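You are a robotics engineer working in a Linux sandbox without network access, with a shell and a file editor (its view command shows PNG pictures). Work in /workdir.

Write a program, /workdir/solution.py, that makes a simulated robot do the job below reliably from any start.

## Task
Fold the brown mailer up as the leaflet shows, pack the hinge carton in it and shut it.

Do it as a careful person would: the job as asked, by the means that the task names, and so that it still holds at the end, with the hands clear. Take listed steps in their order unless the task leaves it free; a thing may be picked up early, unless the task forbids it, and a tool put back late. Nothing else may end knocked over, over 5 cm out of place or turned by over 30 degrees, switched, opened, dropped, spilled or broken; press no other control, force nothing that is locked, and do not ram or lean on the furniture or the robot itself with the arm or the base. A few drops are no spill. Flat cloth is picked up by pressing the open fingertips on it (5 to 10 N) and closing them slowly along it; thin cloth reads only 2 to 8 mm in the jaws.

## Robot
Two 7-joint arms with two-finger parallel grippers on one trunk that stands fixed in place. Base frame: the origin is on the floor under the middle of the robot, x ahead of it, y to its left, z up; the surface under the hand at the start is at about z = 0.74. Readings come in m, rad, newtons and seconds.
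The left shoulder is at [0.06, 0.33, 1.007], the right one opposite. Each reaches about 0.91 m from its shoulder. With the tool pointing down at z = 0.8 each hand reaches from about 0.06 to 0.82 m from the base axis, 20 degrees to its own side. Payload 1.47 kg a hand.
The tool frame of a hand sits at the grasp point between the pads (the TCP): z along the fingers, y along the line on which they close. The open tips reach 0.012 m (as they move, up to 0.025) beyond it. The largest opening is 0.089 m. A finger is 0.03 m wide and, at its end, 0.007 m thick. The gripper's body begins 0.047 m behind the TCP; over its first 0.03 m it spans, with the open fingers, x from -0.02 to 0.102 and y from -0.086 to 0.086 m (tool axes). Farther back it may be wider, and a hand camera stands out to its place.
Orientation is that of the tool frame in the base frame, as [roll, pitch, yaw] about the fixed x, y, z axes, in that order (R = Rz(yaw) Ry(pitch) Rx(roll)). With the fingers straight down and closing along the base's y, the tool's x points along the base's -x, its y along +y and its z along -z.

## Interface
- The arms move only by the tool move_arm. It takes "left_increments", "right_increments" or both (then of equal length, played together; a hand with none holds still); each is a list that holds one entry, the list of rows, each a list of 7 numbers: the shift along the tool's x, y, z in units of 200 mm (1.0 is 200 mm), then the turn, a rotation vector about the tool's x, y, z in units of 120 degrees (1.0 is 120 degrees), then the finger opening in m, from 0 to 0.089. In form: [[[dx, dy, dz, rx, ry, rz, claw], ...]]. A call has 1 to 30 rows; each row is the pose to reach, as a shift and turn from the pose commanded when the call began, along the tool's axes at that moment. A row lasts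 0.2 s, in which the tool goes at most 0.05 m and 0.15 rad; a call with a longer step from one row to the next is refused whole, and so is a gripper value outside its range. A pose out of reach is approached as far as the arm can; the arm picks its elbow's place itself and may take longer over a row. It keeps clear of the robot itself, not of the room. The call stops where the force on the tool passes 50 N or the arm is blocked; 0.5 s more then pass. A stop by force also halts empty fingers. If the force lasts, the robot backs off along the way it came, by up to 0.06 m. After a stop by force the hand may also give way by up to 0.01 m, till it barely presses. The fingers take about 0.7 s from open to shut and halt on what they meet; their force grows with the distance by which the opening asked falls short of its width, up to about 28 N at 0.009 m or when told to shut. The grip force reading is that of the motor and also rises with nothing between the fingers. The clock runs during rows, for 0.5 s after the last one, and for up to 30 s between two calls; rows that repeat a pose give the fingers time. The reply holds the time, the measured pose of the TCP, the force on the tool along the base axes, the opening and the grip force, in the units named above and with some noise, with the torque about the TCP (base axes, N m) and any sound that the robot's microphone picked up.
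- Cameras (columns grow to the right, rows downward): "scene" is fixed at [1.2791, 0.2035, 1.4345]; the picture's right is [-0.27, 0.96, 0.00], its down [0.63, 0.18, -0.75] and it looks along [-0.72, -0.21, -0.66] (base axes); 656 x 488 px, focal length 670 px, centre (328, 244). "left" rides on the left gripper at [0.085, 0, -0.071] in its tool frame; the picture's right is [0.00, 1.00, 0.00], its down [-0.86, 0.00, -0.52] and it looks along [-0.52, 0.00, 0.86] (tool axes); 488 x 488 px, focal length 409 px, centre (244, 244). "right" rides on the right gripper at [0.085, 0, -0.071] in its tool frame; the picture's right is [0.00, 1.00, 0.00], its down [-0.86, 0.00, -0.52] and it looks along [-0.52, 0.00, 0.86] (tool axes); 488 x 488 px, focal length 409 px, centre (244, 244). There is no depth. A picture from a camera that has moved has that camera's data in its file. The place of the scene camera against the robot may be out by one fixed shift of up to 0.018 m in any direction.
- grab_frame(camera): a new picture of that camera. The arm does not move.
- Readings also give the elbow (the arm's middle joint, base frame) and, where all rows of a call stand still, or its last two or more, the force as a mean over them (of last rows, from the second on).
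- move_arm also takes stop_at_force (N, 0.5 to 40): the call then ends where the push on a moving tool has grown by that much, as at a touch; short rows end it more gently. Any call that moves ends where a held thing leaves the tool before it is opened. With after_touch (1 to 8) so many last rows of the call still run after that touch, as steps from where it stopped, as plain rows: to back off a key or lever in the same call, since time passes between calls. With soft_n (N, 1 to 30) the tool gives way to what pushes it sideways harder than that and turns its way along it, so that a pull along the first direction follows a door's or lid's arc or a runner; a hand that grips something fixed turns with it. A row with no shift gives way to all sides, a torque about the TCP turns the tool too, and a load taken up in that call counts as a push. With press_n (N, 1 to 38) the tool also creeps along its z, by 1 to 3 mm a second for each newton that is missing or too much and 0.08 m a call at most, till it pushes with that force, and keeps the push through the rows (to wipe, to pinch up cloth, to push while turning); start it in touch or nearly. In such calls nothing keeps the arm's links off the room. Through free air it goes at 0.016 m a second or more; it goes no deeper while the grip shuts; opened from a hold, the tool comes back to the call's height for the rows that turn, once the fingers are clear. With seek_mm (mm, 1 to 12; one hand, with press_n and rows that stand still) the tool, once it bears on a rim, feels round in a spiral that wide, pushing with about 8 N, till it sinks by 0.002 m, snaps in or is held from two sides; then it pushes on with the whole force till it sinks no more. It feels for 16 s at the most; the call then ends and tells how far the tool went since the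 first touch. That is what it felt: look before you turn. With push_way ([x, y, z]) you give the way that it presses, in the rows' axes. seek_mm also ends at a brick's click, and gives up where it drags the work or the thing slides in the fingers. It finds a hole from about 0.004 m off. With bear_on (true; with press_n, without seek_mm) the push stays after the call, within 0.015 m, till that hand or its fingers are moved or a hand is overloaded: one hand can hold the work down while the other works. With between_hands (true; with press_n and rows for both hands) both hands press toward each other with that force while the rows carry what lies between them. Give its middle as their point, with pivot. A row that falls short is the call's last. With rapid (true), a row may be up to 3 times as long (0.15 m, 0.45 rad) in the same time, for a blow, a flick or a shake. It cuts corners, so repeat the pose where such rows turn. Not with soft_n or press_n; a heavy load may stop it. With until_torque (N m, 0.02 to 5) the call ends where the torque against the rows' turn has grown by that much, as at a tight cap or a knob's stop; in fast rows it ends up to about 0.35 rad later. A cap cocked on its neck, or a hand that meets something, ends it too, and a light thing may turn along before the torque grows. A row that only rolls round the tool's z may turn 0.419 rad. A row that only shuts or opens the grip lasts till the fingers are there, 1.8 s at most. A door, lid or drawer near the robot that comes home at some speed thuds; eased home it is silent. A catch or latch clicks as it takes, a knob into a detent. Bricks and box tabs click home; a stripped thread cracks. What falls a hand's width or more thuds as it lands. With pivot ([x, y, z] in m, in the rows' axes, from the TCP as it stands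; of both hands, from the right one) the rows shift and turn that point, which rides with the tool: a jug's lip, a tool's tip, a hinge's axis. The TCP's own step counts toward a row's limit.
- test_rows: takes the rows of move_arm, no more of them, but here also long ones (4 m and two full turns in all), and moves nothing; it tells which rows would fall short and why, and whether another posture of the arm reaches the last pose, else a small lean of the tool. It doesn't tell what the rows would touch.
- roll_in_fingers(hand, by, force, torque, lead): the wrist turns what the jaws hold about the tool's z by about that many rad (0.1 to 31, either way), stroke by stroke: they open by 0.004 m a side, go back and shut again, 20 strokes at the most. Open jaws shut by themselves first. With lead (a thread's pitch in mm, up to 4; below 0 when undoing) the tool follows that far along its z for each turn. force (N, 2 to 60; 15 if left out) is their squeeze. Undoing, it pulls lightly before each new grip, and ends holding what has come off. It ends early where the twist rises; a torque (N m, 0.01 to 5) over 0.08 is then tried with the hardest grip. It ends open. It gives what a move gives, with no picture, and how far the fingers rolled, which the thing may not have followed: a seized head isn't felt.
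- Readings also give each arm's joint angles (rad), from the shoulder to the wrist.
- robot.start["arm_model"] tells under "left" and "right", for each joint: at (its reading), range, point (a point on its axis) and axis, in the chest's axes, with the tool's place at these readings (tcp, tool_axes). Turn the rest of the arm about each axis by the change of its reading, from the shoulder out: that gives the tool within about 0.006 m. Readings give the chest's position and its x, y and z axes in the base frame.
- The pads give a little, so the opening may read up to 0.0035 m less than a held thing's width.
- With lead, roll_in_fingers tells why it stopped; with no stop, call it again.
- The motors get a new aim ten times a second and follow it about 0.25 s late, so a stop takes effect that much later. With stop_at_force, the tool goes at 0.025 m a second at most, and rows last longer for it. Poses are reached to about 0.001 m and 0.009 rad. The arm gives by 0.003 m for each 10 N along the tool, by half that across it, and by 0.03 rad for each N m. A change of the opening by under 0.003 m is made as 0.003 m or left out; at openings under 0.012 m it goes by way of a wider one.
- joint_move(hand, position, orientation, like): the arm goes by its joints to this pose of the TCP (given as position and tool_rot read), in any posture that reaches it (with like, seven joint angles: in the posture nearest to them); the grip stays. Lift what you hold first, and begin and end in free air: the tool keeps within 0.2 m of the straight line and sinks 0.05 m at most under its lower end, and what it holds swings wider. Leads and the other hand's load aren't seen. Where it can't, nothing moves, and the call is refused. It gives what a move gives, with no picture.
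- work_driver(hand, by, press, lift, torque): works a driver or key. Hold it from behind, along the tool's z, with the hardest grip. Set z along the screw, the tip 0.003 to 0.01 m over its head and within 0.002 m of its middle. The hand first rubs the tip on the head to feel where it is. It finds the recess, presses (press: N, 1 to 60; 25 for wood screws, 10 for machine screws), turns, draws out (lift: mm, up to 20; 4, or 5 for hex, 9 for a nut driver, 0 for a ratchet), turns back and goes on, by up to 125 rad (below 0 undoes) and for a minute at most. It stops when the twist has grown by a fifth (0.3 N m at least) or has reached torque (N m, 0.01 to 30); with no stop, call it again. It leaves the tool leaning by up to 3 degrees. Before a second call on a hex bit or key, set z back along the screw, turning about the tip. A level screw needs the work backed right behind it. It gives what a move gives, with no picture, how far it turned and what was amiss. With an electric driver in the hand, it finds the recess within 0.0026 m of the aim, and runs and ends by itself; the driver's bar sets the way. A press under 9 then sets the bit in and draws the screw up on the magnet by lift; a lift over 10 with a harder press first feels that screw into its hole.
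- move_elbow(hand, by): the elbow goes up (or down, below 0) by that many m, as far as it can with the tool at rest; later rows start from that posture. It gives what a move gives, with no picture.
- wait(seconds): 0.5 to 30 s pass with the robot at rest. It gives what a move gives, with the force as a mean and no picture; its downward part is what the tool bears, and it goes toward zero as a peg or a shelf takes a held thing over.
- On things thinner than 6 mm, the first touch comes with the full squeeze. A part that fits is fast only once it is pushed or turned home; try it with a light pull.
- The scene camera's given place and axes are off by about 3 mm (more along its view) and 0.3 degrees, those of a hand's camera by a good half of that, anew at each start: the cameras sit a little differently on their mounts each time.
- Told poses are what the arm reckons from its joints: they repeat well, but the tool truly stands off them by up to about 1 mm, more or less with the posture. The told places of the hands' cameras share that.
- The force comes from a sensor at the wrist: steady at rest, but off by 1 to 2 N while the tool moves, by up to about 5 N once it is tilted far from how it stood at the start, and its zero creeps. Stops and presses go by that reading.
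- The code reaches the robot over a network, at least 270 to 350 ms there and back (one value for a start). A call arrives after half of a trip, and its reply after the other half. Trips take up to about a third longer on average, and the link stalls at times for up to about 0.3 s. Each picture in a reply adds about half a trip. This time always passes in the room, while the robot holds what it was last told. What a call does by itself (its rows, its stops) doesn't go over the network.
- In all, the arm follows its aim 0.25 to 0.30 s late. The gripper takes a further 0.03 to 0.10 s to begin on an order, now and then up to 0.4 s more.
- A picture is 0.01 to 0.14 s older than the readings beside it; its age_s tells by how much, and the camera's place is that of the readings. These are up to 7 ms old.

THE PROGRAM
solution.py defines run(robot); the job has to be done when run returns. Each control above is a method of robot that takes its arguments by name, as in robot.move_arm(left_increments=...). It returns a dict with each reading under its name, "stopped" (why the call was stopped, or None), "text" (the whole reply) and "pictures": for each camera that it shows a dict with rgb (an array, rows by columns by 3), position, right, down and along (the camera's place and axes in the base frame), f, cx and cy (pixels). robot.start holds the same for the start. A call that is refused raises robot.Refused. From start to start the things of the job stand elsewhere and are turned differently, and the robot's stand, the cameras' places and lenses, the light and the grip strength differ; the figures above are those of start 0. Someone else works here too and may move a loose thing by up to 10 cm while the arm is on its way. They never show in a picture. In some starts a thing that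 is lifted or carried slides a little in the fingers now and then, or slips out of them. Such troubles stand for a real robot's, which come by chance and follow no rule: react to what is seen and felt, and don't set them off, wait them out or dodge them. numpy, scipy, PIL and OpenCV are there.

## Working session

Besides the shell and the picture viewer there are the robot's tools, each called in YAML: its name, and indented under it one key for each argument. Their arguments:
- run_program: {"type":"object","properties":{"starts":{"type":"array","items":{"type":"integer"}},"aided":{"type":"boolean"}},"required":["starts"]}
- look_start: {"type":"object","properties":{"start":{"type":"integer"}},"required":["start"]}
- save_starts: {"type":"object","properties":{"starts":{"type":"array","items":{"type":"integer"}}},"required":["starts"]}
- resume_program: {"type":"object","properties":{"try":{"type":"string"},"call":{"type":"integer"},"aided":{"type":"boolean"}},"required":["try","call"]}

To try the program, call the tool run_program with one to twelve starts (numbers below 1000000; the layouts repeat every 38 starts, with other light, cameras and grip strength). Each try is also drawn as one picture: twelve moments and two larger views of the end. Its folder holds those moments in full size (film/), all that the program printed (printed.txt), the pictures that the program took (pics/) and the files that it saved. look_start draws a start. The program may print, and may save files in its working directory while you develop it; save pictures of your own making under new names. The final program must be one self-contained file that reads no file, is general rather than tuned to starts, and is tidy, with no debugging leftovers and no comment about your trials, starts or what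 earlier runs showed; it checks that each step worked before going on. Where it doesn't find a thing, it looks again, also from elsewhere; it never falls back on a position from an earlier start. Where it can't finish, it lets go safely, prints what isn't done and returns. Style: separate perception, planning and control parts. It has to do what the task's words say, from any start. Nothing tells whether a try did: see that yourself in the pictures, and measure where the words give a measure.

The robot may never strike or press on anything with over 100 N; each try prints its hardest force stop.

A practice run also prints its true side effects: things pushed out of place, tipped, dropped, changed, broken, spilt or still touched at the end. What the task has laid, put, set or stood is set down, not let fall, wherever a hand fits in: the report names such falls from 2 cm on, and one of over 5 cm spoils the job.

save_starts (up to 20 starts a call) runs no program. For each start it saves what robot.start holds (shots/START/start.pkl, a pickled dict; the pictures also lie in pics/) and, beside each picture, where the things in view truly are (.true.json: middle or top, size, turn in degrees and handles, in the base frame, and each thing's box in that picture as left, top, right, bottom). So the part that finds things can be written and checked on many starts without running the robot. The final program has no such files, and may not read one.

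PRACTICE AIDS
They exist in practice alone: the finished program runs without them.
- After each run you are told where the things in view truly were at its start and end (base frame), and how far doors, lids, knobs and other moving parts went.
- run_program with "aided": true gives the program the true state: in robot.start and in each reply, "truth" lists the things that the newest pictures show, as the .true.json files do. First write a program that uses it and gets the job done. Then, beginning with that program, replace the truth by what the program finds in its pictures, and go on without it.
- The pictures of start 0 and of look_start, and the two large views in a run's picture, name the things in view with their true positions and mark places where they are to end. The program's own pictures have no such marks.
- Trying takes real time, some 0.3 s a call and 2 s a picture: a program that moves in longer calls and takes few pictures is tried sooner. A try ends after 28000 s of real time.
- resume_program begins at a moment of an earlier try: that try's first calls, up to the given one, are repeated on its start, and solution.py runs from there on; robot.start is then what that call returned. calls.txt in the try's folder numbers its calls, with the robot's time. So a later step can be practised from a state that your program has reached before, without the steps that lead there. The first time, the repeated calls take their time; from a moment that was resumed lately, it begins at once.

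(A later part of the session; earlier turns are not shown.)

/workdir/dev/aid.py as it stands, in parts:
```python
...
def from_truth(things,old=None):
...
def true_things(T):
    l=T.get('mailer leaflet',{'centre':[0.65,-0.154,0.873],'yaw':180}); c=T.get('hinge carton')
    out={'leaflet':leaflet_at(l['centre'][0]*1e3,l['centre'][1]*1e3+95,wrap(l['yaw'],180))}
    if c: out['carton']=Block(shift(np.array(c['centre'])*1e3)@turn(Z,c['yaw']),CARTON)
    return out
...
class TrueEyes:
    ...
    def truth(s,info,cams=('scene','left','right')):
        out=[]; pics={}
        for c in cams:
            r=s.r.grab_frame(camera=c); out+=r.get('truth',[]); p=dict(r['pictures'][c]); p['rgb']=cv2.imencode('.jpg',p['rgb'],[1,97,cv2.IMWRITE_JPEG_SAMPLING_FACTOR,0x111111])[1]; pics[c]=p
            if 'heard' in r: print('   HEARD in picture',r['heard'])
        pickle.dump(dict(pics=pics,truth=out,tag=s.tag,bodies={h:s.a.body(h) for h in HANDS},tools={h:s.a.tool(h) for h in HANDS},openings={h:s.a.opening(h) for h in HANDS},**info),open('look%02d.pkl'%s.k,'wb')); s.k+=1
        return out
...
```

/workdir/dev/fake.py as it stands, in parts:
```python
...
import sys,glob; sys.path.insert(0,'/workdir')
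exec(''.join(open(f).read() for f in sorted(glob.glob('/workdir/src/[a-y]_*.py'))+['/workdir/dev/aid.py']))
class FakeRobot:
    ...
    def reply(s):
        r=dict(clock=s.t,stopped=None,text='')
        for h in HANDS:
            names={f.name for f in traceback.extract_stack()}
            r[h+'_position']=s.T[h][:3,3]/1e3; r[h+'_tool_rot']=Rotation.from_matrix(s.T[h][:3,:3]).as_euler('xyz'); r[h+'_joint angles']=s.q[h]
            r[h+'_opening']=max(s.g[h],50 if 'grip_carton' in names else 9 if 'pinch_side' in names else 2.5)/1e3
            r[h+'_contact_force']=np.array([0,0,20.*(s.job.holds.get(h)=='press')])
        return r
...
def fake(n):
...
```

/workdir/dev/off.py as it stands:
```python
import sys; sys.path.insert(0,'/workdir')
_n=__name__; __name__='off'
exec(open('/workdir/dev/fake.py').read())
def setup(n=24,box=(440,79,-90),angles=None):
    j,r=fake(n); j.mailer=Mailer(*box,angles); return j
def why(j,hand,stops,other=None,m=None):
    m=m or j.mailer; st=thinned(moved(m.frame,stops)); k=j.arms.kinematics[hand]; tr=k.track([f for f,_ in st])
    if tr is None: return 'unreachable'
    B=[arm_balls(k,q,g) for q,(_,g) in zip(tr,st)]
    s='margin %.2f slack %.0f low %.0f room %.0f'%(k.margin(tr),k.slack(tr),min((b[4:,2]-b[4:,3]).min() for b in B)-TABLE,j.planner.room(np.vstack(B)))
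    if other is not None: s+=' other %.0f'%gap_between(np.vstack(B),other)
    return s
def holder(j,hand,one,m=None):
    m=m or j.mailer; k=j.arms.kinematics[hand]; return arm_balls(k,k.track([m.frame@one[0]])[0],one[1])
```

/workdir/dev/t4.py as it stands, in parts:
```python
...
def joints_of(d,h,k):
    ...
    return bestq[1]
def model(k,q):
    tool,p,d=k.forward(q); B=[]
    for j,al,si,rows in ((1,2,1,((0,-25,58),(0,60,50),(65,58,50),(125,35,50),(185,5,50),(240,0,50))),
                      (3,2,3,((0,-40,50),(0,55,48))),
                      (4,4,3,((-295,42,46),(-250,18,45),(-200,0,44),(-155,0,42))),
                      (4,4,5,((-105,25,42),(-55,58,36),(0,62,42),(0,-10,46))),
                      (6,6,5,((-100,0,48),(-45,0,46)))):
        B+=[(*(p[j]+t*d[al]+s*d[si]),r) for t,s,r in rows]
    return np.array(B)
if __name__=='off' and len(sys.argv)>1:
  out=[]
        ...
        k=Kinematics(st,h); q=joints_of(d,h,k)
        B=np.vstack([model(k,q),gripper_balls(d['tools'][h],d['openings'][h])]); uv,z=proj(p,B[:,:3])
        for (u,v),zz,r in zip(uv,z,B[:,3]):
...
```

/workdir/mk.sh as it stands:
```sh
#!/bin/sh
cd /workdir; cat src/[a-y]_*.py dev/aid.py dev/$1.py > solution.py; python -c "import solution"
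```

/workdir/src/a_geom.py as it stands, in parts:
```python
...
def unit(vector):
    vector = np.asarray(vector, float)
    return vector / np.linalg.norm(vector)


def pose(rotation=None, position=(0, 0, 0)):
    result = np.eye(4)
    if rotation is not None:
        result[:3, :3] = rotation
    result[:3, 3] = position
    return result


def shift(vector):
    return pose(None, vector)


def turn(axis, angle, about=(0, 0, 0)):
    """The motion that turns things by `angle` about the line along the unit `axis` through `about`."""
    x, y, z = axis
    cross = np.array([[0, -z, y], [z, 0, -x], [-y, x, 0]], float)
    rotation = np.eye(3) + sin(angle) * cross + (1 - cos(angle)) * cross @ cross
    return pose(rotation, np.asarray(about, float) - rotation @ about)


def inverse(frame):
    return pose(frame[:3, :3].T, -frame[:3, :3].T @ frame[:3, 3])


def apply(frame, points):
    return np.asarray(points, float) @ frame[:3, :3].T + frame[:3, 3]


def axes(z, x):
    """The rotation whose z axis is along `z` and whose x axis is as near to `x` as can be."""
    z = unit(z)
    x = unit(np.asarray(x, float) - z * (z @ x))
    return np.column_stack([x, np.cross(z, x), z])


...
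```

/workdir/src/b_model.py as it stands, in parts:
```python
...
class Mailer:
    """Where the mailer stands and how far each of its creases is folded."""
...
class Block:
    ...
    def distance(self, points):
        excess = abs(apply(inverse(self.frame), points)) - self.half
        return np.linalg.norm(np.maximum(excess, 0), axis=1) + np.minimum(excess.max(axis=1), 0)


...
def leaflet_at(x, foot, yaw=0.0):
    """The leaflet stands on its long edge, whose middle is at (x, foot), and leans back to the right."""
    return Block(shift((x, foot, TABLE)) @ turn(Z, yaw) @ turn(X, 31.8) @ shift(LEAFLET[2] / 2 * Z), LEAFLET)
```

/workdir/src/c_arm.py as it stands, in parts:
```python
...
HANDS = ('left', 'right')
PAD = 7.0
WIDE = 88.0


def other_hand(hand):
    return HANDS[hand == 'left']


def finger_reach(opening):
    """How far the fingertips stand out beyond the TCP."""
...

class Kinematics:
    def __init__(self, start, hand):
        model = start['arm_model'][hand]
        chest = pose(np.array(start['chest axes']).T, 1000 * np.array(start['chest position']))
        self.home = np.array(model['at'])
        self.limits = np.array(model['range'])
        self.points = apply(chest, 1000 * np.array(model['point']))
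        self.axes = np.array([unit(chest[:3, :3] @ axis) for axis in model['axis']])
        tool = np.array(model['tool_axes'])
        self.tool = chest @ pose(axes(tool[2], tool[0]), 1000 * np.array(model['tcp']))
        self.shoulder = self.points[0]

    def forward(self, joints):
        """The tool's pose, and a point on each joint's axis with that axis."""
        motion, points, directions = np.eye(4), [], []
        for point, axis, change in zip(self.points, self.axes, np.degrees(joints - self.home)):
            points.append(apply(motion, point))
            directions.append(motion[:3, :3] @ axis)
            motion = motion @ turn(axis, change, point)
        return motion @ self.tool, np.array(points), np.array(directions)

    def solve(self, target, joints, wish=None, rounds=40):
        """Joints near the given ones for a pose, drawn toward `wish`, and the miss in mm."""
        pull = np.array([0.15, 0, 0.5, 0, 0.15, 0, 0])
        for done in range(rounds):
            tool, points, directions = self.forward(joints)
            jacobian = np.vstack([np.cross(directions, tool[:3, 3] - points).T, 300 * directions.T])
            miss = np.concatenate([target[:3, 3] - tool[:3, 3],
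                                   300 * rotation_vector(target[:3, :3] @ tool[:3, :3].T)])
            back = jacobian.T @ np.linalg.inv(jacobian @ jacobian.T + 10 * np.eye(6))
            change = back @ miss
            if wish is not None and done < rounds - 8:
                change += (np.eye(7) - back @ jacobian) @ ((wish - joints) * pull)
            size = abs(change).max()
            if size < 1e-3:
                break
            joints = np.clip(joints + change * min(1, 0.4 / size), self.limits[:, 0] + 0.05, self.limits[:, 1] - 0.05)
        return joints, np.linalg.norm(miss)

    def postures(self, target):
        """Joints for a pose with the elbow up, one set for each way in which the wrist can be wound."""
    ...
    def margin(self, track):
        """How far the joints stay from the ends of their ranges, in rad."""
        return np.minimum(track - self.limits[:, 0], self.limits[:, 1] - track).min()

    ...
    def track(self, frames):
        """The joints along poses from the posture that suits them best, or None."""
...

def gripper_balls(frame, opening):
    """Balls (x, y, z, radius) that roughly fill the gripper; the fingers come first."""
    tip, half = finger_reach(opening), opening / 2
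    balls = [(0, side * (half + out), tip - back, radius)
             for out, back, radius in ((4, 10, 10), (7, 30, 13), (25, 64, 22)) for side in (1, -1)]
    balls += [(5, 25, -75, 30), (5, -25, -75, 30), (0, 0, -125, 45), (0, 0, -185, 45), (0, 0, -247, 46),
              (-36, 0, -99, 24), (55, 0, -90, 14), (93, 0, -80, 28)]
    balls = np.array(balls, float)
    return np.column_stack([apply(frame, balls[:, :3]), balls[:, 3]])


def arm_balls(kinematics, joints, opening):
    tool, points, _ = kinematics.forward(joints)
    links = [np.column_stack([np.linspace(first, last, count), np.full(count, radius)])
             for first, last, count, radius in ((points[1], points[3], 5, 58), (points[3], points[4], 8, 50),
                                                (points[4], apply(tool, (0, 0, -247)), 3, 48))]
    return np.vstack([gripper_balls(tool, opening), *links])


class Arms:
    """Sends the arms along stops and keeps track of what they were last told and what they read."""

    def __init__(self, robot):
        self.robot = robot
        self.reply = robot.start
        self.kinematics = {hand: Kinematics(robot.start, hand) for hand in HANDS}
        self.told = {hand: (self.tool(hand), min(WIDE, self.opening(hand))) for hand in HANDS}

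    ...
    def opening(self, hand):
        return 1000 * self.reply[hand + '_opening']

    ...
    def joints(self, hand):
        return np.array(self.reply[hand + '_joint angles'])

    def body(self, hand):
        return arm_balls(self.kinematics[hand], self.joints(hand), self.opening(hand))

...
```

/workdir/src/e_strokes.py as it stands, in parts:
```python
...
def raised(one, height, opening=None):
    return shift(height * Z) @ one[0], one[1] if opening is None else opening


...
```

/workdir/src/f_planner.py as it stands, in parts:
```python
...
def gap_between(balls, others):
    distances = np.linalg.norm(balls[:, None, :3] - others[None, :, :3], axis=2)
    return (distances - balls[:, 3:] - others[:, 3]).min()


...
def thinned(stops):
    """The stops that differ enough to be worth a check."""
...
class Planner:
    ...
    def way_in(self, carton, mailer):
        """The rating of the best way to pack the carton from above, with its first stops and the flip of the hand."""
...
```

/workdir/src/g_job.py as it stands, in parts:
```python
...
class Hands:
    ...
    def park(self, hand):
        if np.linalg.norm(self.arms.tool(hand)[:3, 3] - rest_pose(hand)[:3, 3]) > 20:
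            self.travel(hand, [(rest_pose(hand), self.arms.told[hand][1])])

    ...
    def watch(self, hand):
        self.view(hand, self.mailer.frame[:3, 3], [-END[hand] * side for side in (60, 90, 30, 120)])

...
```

View /workdir/pics/m.png

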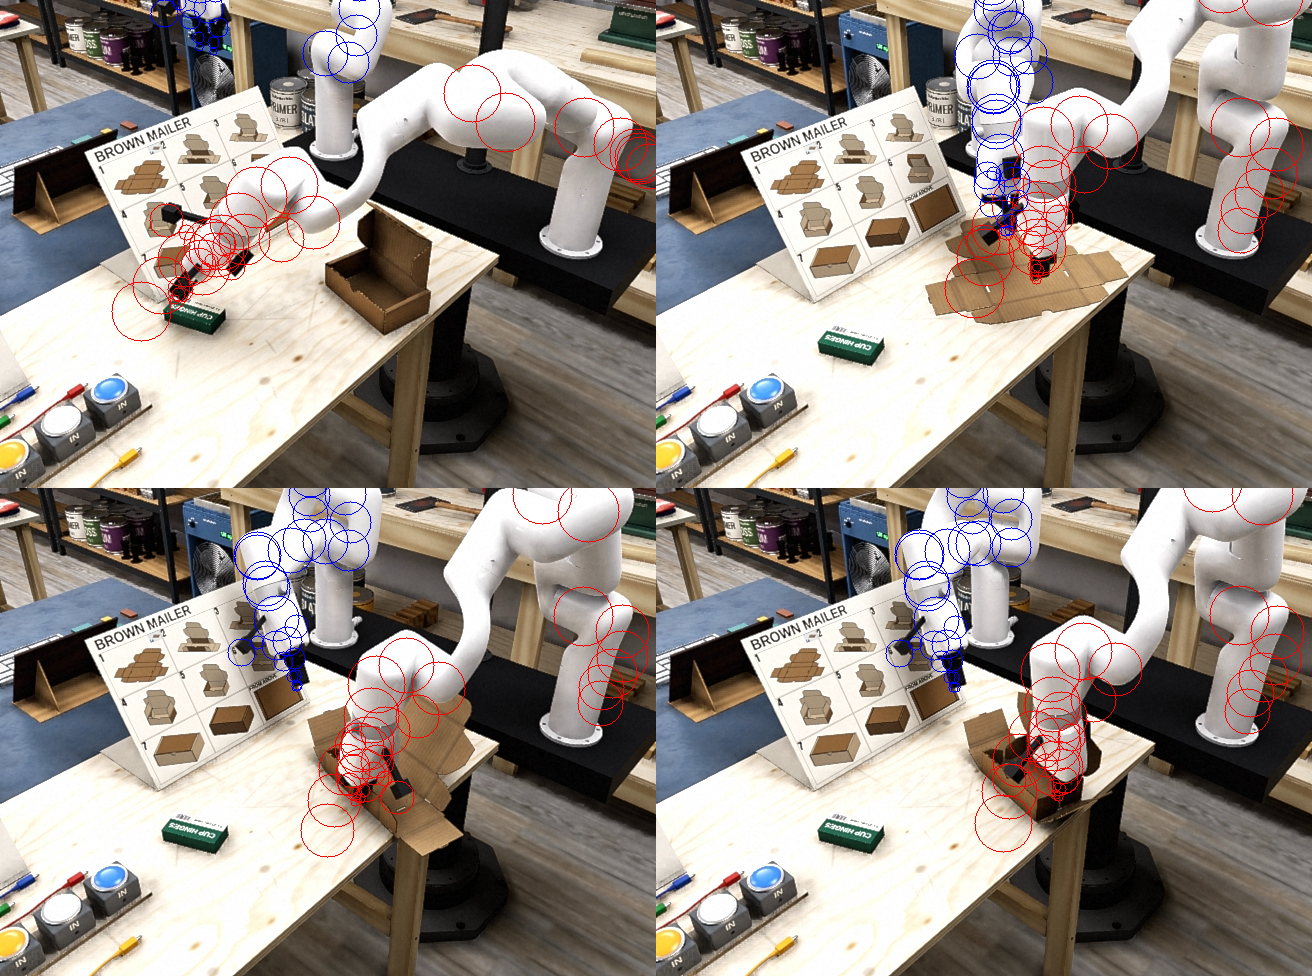

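```bash
cd /workdir && export OMP_NUM_THREADS=1 && python - <<'E'
exec(open('/workdir/dev/off.py').read())
np.set_printoptions(precision=2)
for n in (0,15,7):
  s=pickle.load(open('/workdir/shots/%d/start.pkl'%n,'rb'))
  for h in HANDS:
    k=Kinematics(s,h); t,p,d=k.forward(np.zeros(7))
    print(h,k.home,k.limits[:,0],k.limits[:,1]); print('  ',np.round(d).astype(int).tolist(),np.round(p-p[0]).astype(int).tolist(),np.round(t[:3,:3]).astype(int).T.tolist(),np.round(t[:3,3]-p[0]))
E
```

```text
left [ 0.95 -0.24 -0.46  2.06 -0.11  1.29 -2.61] [-3.05 -2.02 -3.05 -0.05 -3.05 -1.66 -3.05] [3.05 2.06 3.05 3.16 3.05 3.11 3.05]
   [[0, 0, -1], [0, 1, 0], [0, 0, -1], [0, 1, 0], [0, 0, -1], [0, 1, 0], [0, 0, -1]] [[0, 0, 0], [0, 0, 0], [0, 0, 293], [52, 0, 293], [-25, 0, 635], [-25, 0, 635], [-101, 0, 733]] [[-1, 0, 0], [0, -1, 0], [0, 0, 1]] [-101.   -0.  882.]
right [-1.    0.68  1.55  1.75 -0.69  1.41 -2.47] [-3.05 -2.02 -3.05 -0.05 -3.05 -1.66 -3.05] [3.05 2.06 3.05 3.16 3.05 3.11 3.05]
   [[0, 0, 1], [0, 1, 0], [0, 0, 1], [0, 1, 0], [0, 0, 1], [0, 1, 0], [0, 0, 1]] [[0, 0, 0], [0, 0, 0], [0, 0, 293], [52, 0, 293], [-25, 0, 635], [-25, 0, 635], [-101, 0, 733]] [[-1, 0, 0], [0, -1, 0], [0, 0, 1]] [-101.    0.  882.]
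left [ 1.23 -0.71 -0.69  2.15 -0.43  1.58 -2.47] [-3.05 -2.02 -3.05 -0.05 -3.05 -1.66 -3.05] [3.05 2.06 3.05 3.16 3.05 3.11 3.05]
   [[0, 0, -1], [0, 1, 0], [0, 0, -1], [0, 1, 0], [0, 0, -1], [0, 1, 0], [0, 0, -1]] [[0, 0, 0], [0, 0, 0], [0, 0, 293], [52, 0, 293], [-25, 0, 636], [-25, 0, 636], [-101, 0, 732]] [[-1, 0, 0], [0, -1, 0], [0, 0, 1]] [-101.    0.  882.]
right [ 0.02  0.19  0.49  1.76 -0.1   1.22 -2.61] [-3.05 -2.02 -3.05 -0.05 -3.05 -1.66 -3.05] [3.05 2.06 3.05 3.16 3.05 3.11 3.05]
   [[0, 0, 1], [0, 1, 0], [0, 0, 1], [0, 1, 0], [0, 0, 1], [0, 1, 0], [0, 0, 1]] [[0, 0, 0], [0, 0, 0], [0, 0, 293], [53, 0, 293], [-25, 0, 635], [-25, 0, 635], [-101, 0, 732]] [[-1, 0, 0], [0, -1, 0], [0, 0, 1]] [-101.    0.  882.]
left [ 0.92 -0.28 -0.44  2.04 -0.12  1.35 -2.62] [-3.05 -2.02 -3.05 -0.05 -3.05 -1.66 -3.05] [3.05 2.06 3.05 3.16 3.05 3.11 3.05]
   [[0, 0, -1], [0, 1, 0], [0, 0, -1], [0, 1, 0], [0, 0, -1], [0, 1, 0], [0, 0, -1]] [[0, 0, 0], [0, 0, 0], [0, 0, 293], [52, 0, 293], [-25, 0, 636], [-25, 0, 636], [-101, 0, 733]] [[-1, 0, 0], [0, -1, 0], [0, 0, 1]] [-101.   -0.  882.]
right [ 1.43 -0.45 -0.88  2.17 -0.35  1.29 -2.44] [-3.05 -2.02 -3.05 -0.05 -3.05 -1.66 -3.05] [3.05 2.06 3.05 3.16 3.05 3.11 3.05]
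   [[0, 0, 1], [0, 1, 0], [0, 0, 1], [0, 1, 0], [0, 0, 1], [0, 1, 0], [0, 0, 1]] [[0, 0, 0], [0, 0, 0], [0, 0, 293], [52, 0, 293], [-25, 0, 636], [-25, 0, 636], [-101, 0, 733]] [[-1, 0, 0], [0, -1, 0], [0, 0, 1]] [-101.   -0.  882.]
```

```bash
cd /workdir && export OMP_NUM_THREADS=1 && python - <<'E'
p='dev/t4.py'; s=open(p).read()
old=s[s.index("def model("):s.index("if __name__")]
new='''LINKS=[(0,0,-25,0,58),(1,0,60,0,50),(1,0,58,65,50),(1,0,35,125,50),(1,0,5,185,50),(2,0,0,240,50),(2,52,-40,293,50),(3,52,55,293,48),
 (3,5,42,325,46),(3,-25,18,375,45),(3,-25,0,430,44),(3,-25,0,480,42),(4,-25,25,530,42),(4,-25,58,580,36),(4,-25,62,635,42),(5,-25,-10,635,46),(5,-101,0,633,48),(5,-101,0,688,46)]
def motions(k,q):
    m=np.eye(4); out=[]
    for point,axis,ch in zip(k.points,k.axes,np.degrees(q-k.home)): m=m@turn(axis,ch,point); out.append(m)
    return out
def model(k,q):
    M0=motions(k,np.zeros(7)); M=motions(k,q)
    return np.array([(*apply(M[j]@inverse(M0[j]),k.shoulder+(x,y,z)),r) for j,x,y,z,r in LINKS])
'''
open(p,'w').write(s.replace(old,new))
E
R=runs/043_start15; python dev/t4.py $R/look26.pkl:scene $R/look01.pkl:scene $R/look11.pkl:scene $R/look16.pkl:scene
```

```text
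(no output)
```

View /workdir/pics/m.png

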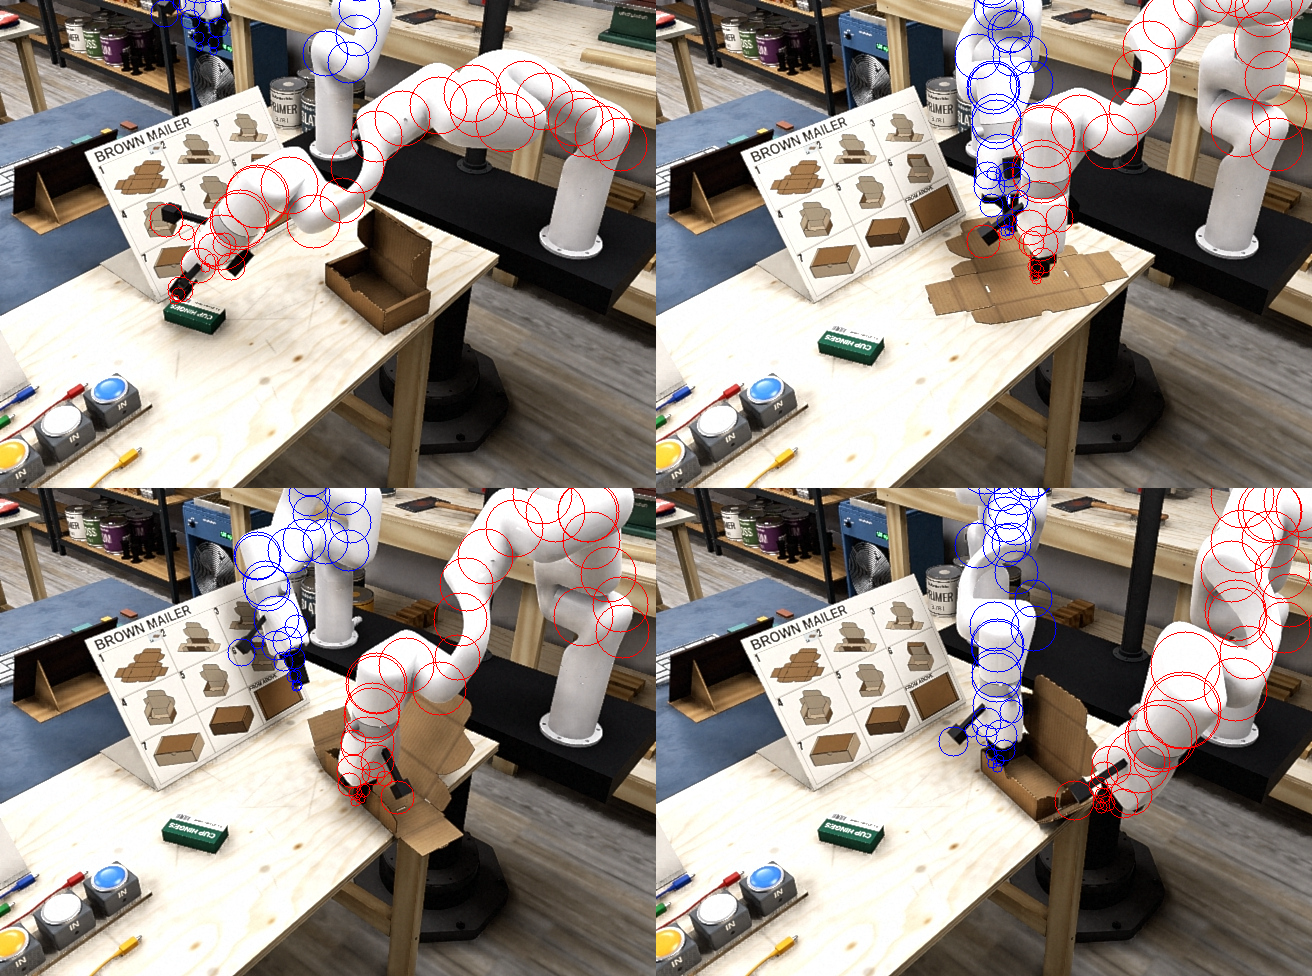

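```bash
cd /workdir && export OMP_NUM_THREADS=1 && python - <<'E'
p='src/c_arm.py'; s=open(p).read()
old=s[s.index("class Kinematics:"):s.index("    def solve(")]
new='''class Kinematics:
    """One arm, described as it stands when all its joints read zero: straight up."""

    def __init__(self, start, hand):
        model = start['arm_model'][hand]
        chest = pose(np.array(start['chest axes']).T, 1000 * np.array(start['chest position']))
        tool = np.array(model['tool_axes'])
        self.limits = np.array(model['range'])
        self.points = apply(chest, 1000 * np.array(model['point']))
        self.axes = np.array([unit(chest[:3, :3] @ axis) for axis in model['axis']])
        self.tool = chest @ pose(axes(tool[2], tool[0]), 1000 * np.array(model['tcp']))
        self.tool, self.points, self.axes = self.forward(-np.array(model['at']))
        self.shoulder = self.points[0]
        self.centres = self.shoulder + LINK_BALLS[:, 1:4] * (1, 1 if hand == 'left' else -1, 1)

    def motions(self, joints):
        """The motion of each link."""
        return np.array(list(itertools.accumulate(map(turn, self.axes, np.degrees(joints), self.points), np.matmul)))

    def forward(self, joints):
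        """The tool's pose, and a point on each joint's axis with that axis."""
        motions = self.motions(joints)
        return (motions[-1] @ self.tool, np.einsum('nij,nj->ni', motions[:, :3, :3], self.points) + motions[:, :3, 3],
                np.einsum('nij,nj->ni', motions[:, :3, :3], self.axes))

    def body(self, joints, opening):
        """Balls (x, y, z, radius) that roughly fill the gripper and the arm."""
        motions = self.motions(joints)
        links = motions[LINK_BALLS[:, 0]]
        centres = np.einsum('nij,nj->ni', links[:, :3, :3], self.centres) + links[:, :3, 3]
        return np.vstack([gripper_balls(motions[-1] @ self.tool, opening), np.column_stack([centres, LINK_BALLS[:, 4]])])

'''
s=s.replace(old,new)
old=s[s.index("def arm_balls("):s.index("class Arms:")]
s=s.replace(old,'')
g=s[s.index("def gripper_balls("):s.index("class Arms:")]
s=s.replace(g,'')
g=g.replace("(0, 0, -185, 45), (0, 0, -247, 46),\n              ","(-36, 0, -99, 24),\n              ").replace("(-36, 0, -99, 24), (55","(55")
s=s.replace("class Kinematics:",g+"class Kinematics:")
s=s.replace("WIDE = 88.0\n","""WIDE = 88.0
# Link, centre from the shoulder and radius of balls that fill the upright left arm; the right one is its mirror image.
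LINK_BALLS = np.array([
    (0, 0, 15, 0, 52), (1, 0, -65, 0, 52), (1, 0, -66, 65, 52), (1, 0, -42, 125, 52), (1, 0, -8, 185, 52),
    (2, 0, 0, 240, 52), (2, 52, -35, 293, 52), (3, 52, 60, 293, 50), (3, 5, 45, 325, 46), (3, -25, 18, 375, 45),
    (3, -25, 0, 430, 44), (3, -25, 0, 480, 42), (4, -25, 25, 530, 42), (4, -25, 58, 580, 36), (4, -25, 62, 635, 42),
    (5, -25, -10, 635, 46), (5, -101, 0, 633, 48), (5, -101, 0, 692, 46)])
""")
s=s.replace("arm_balls(self.kinematics[hand], self.joints(hand), self.opening(hand))","self.kinematics[hand].body(self.joints(hand), self.opening(hand))")
open(p,'w').write(s)
for p in ('src/f_planner.py','dev/off.py'):
    s=open(p).read()
    import re
    s=re.sub(r'arm_balls\((\w+), ?',r'\1.body(',s); open(p,'w').write(s)
p='dev/t4.py'; s=open(p).read()
s=s.replace("B=np.vstack([model(k,q),gripper_balls(d['tools'][h],d['openings'][h])])","B=k.body(q,d['openings'][h])"); open(p,'w').write(s)
p='dev/aid.py'; s=open(p).read()
s=s.replace("tools={h:s.a.tool(h) for h in HANDS},","tools={h:s.a.tool(h) for h in HANDS},joints={h:s.a.joints(h) for h in HANDS},"); open(p,'w').write(s)
E
grep -n "arm_balls" src/* dev/off.py dev/aid.py dev/fake.py; sed -n '/^def gripper_balls/,/^class/p' src/c_arm.py
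R=runs/043_start15; python dev/t4.py $R/look26.pkl:scene runs/043_start11/look01.pkl:scene runs/043_start0/look23.pkl:scene $R/look16.pkl:scene
```

```text
def gripper_balls(frame, opening):
    """Balls (x, y, z, radius) that roughly fill the gripper; the fingers come first."""
    tip, half = finger_reach(opening), opening / 2
    balls = [(0, side * (half + out), tip - back, radius)
             for out, back, radius in ((4, 10, 10), (7, 30, 13), (25, 64, 22)) for side in (1, -1)]
    balls += [(5, 25, -75, 30), (5, -25, -75, 30), (0, 0, -125, 45), (-36, 0, -99, 24),
              (55, 0, -90, 14), (93, 0, -80, 28)]
    balls = np.array(balls, float)
    return np.column_stack([apply(frame, balls[:, :3]), balls[:, 3]])


class Kinematics:
```

View /workdir/pics/m.png

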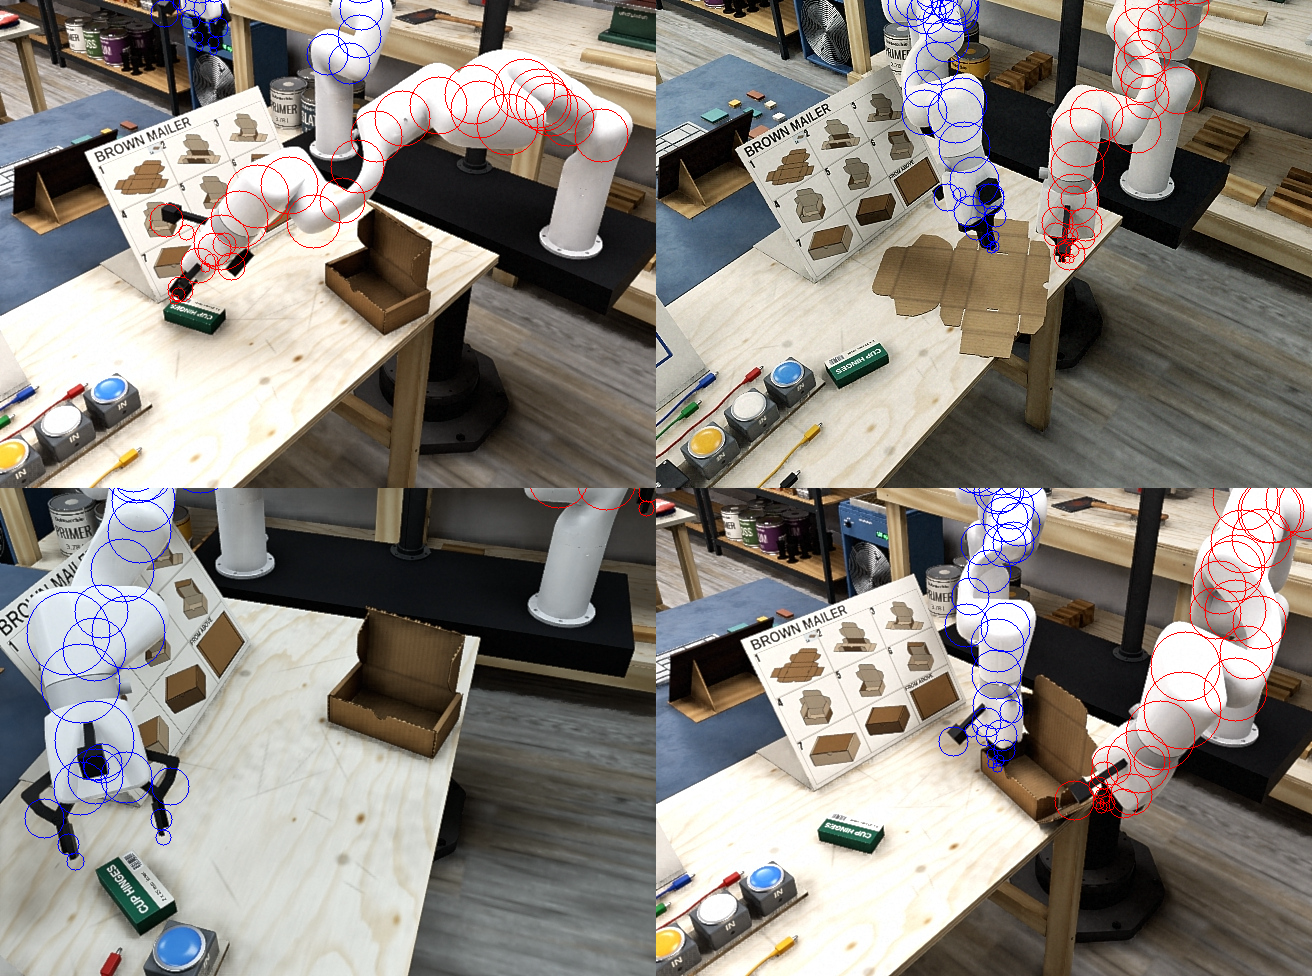

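```bash
cd /workdir && export OMP_NUM_THREADS=1 && sed -i 's/(3, 52, 60, 293, 50), (3, 5, 45, 325, 46), (3, -25, 18, 375, 45),/(3, 52, 60, 293, 50), (3, 32, 52, 340, 50), (3, 0, 26, 385, 48),/' src/c_arm.py && sed -n '215,222p' runs/043_start0/calls.txt; cat > dev/t5.py <<'E'
sys_argv=None
import sys; sys.argv=sys.argv[:1]
exec(open('/workdir/dev/t4.py').read())
np.set_printoptions(precision=2)
st=pickle.load(open('/workdir/shots/0/start.pkl','rb')); k=Kinematics(st,'right')
d=pickle.load(open('runs/043_start0/look23.pkl','rb')); q=joints_of(d,'right',k); print(q,k.forward(q)[1][3])
L=leaflet_at(550,-209); T=d['tools']['right']
for dz in (0,45,70):
    q2=k.solve(shift(-dz*Z)@T,q)[0]; B=k.body(q2,88); g=L.distance(B[:,:3])-B[:,3]; print(q2,g.min(),g.argmin(),B[g.argmin()])
E
python dev/t5.py; cat > dev/e19.py <<'E'
def run(robot):
    print({k:v for k,v in robot.start.items() if k.startswith('right')}); print(robot.start['text'])
E
./mk.sh e19
```

```text
215 458.6 s move_arm
216 461.6 s joint_move
217 461.9 s grab_frame
218 462.4 s grab_frame
219 462.9 s grab_frame
220 465.4 s move_arm
221 467.8 s move_arm
222 470.3 s joint_move
[ 0.07  1.18  0.22  0.88  0.43  0.43 -0.88] [ 348.54 -297.82 1071.74]
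[ 0.07  1.18  0.22  0.88  0.43  0.43 -0.87] 5.137920341628089 19 [ 358.   -355.84 1059.8    50.  ]
[ 0.07  1.28  0.24  0.83  0.43  0.39 -0.91] -21.652404209696712 19 [ 361.92 -354.1  1029.61   50.  ]
[ 0.08  1.34  0.25  0.78  0.43  0.38 -0.93] -32.895631550635244 19 [ 362.88 -352.25 1009.19   50.  ]
```

```bash
cd /workdir && export OMP_NUM_THREADS=1 && sed -n '232,246p' runs/043_start15/calls.txt; cat > dev/t5.py <<'E'
import sys; sys.argv=sys.argv[:1]
exec(open('/workdir/dev/t4.py').read())
np.set_printoptions(precision=2)
d=pickle.load(open('runs/043_start15/look27.pkl','rb'))
j,r=fake(15); j.mailer=from_truth(d['truth'],Mailer(*d['carton']))
for h in HANDS:
    k=j.arms.kinematics[h]; r.q[h]=joints_of(d,h,k); r.T[h]=d['tools'][h]; print(h,r.q[h])
j.arms.reply=r.reply(); j.arms.told={h:(r.T[h],88.) for h in HANDS}
c=true_things(from_truth(d['truth']).T)['carton']; j.planner.things['carton']=c
j.park('right')
rating,way=j.planner.way_in(c,j.mailer); print(rating)
j.watch('right'); print(r.T['right'][:3,3],r.q['right'])
st=[raised(way[0][0],70,WIDE),*way[0]]; k=j.arms.kinematics['left']; tr=k.track([f for f,_ in thinned(st)]); print(tr[0],k.margin(tr))
route=j.planner.route('left',tr[0],j.mailer,('carton',)); print(route)
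for q in np.linspace(r.q['left'],route[0],6): print(k.forward(q)[0][:3,3],gap_between(k.body(q,88),j.arms.body('right')))
E
python dev/t5.py
```

```text
232 474.9 s move_arm
233 476.0 s move_arm
234 478.7 s move_arm
235 480.9 s move_arm
236 481.3 s grab_frame
237 481.8 s grab_frame
238 482.3 s grab_frame
239 484.2 s move_arm
240 487.5 s joint_move
241 490.5 s move_arm
242 493.1 s joint_move
243 496.4 s joint_move
244 496.8 s grab_frame
245 497.3 s grab_frame
246 497.8 s grab_frame
left [-0.05  0.6   0.32  1.77  0.65  0.51 -1.47]
right [-0.16 -0.44  0.01  2.06  0.    1.52 -0.15]
2.4253135880049315
[ 523.31   64.45 1032.18] [ 0.71  0.49 -0.    1.2   0.    1.45  1.75]
[ 0.33  0.8   0.    1.23 -0.    1.11 -0.8 ] 1.1659351552563209
[array([ 0.33,  0.8 ,  0.  ,  1.23, -0.  ,  1.11, -0.8 ])]
[682.31 124.5  842.9 ] 60.53984252706232
[684.9  109.06 842.77] 43.267740423847584
[685.22 100.68 840.73] 25.907147020125848
[685.02  99.2  838.78] 8.158845637246245
[685.67 103.83 839.37] -9.728432382626139
[688.   113.   845.12] -25.59235519091485
```

```bash
cd /workdir && export OMP_NUM_THREADS=1 && cat > dev/t6.py <<'E'
import pickle,cv2,numpy as np,sys
out=[]
for f in sys.argv[1:]:
    f,c=f.split(':'); d=pickle.load(open(f,'rb')); im=cv2.imdecode(d['pics'][c]['rgb'],1)
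    x=cv2.GaussianBlur(im.astype(np.float32),(0,0),0.8)+4
    ch=np.log(x[...,0]/x[...,2]); v=np.clip(ch/1.2*255,0,255).astype(np.uint8)
    a=np.vstack([im[...,::-1],cv2.applyColorMap(v,cv2.COLORMAP_JET)])
    out.append(cv2.resize(a,None,fx=.62,fy=.62,interpolation=cv2.INTER_AREA))
cv2.imwrite('pics/m.png',np.hstack(out))
E
python dev/t6.py runs/043_start0/look12.pkl:scene runs/043_start0/look12.pkl:left runs/043_start15/look21.pkl:scene runs/043_start15/look28.pkl:left
```

```text
(no output)
```

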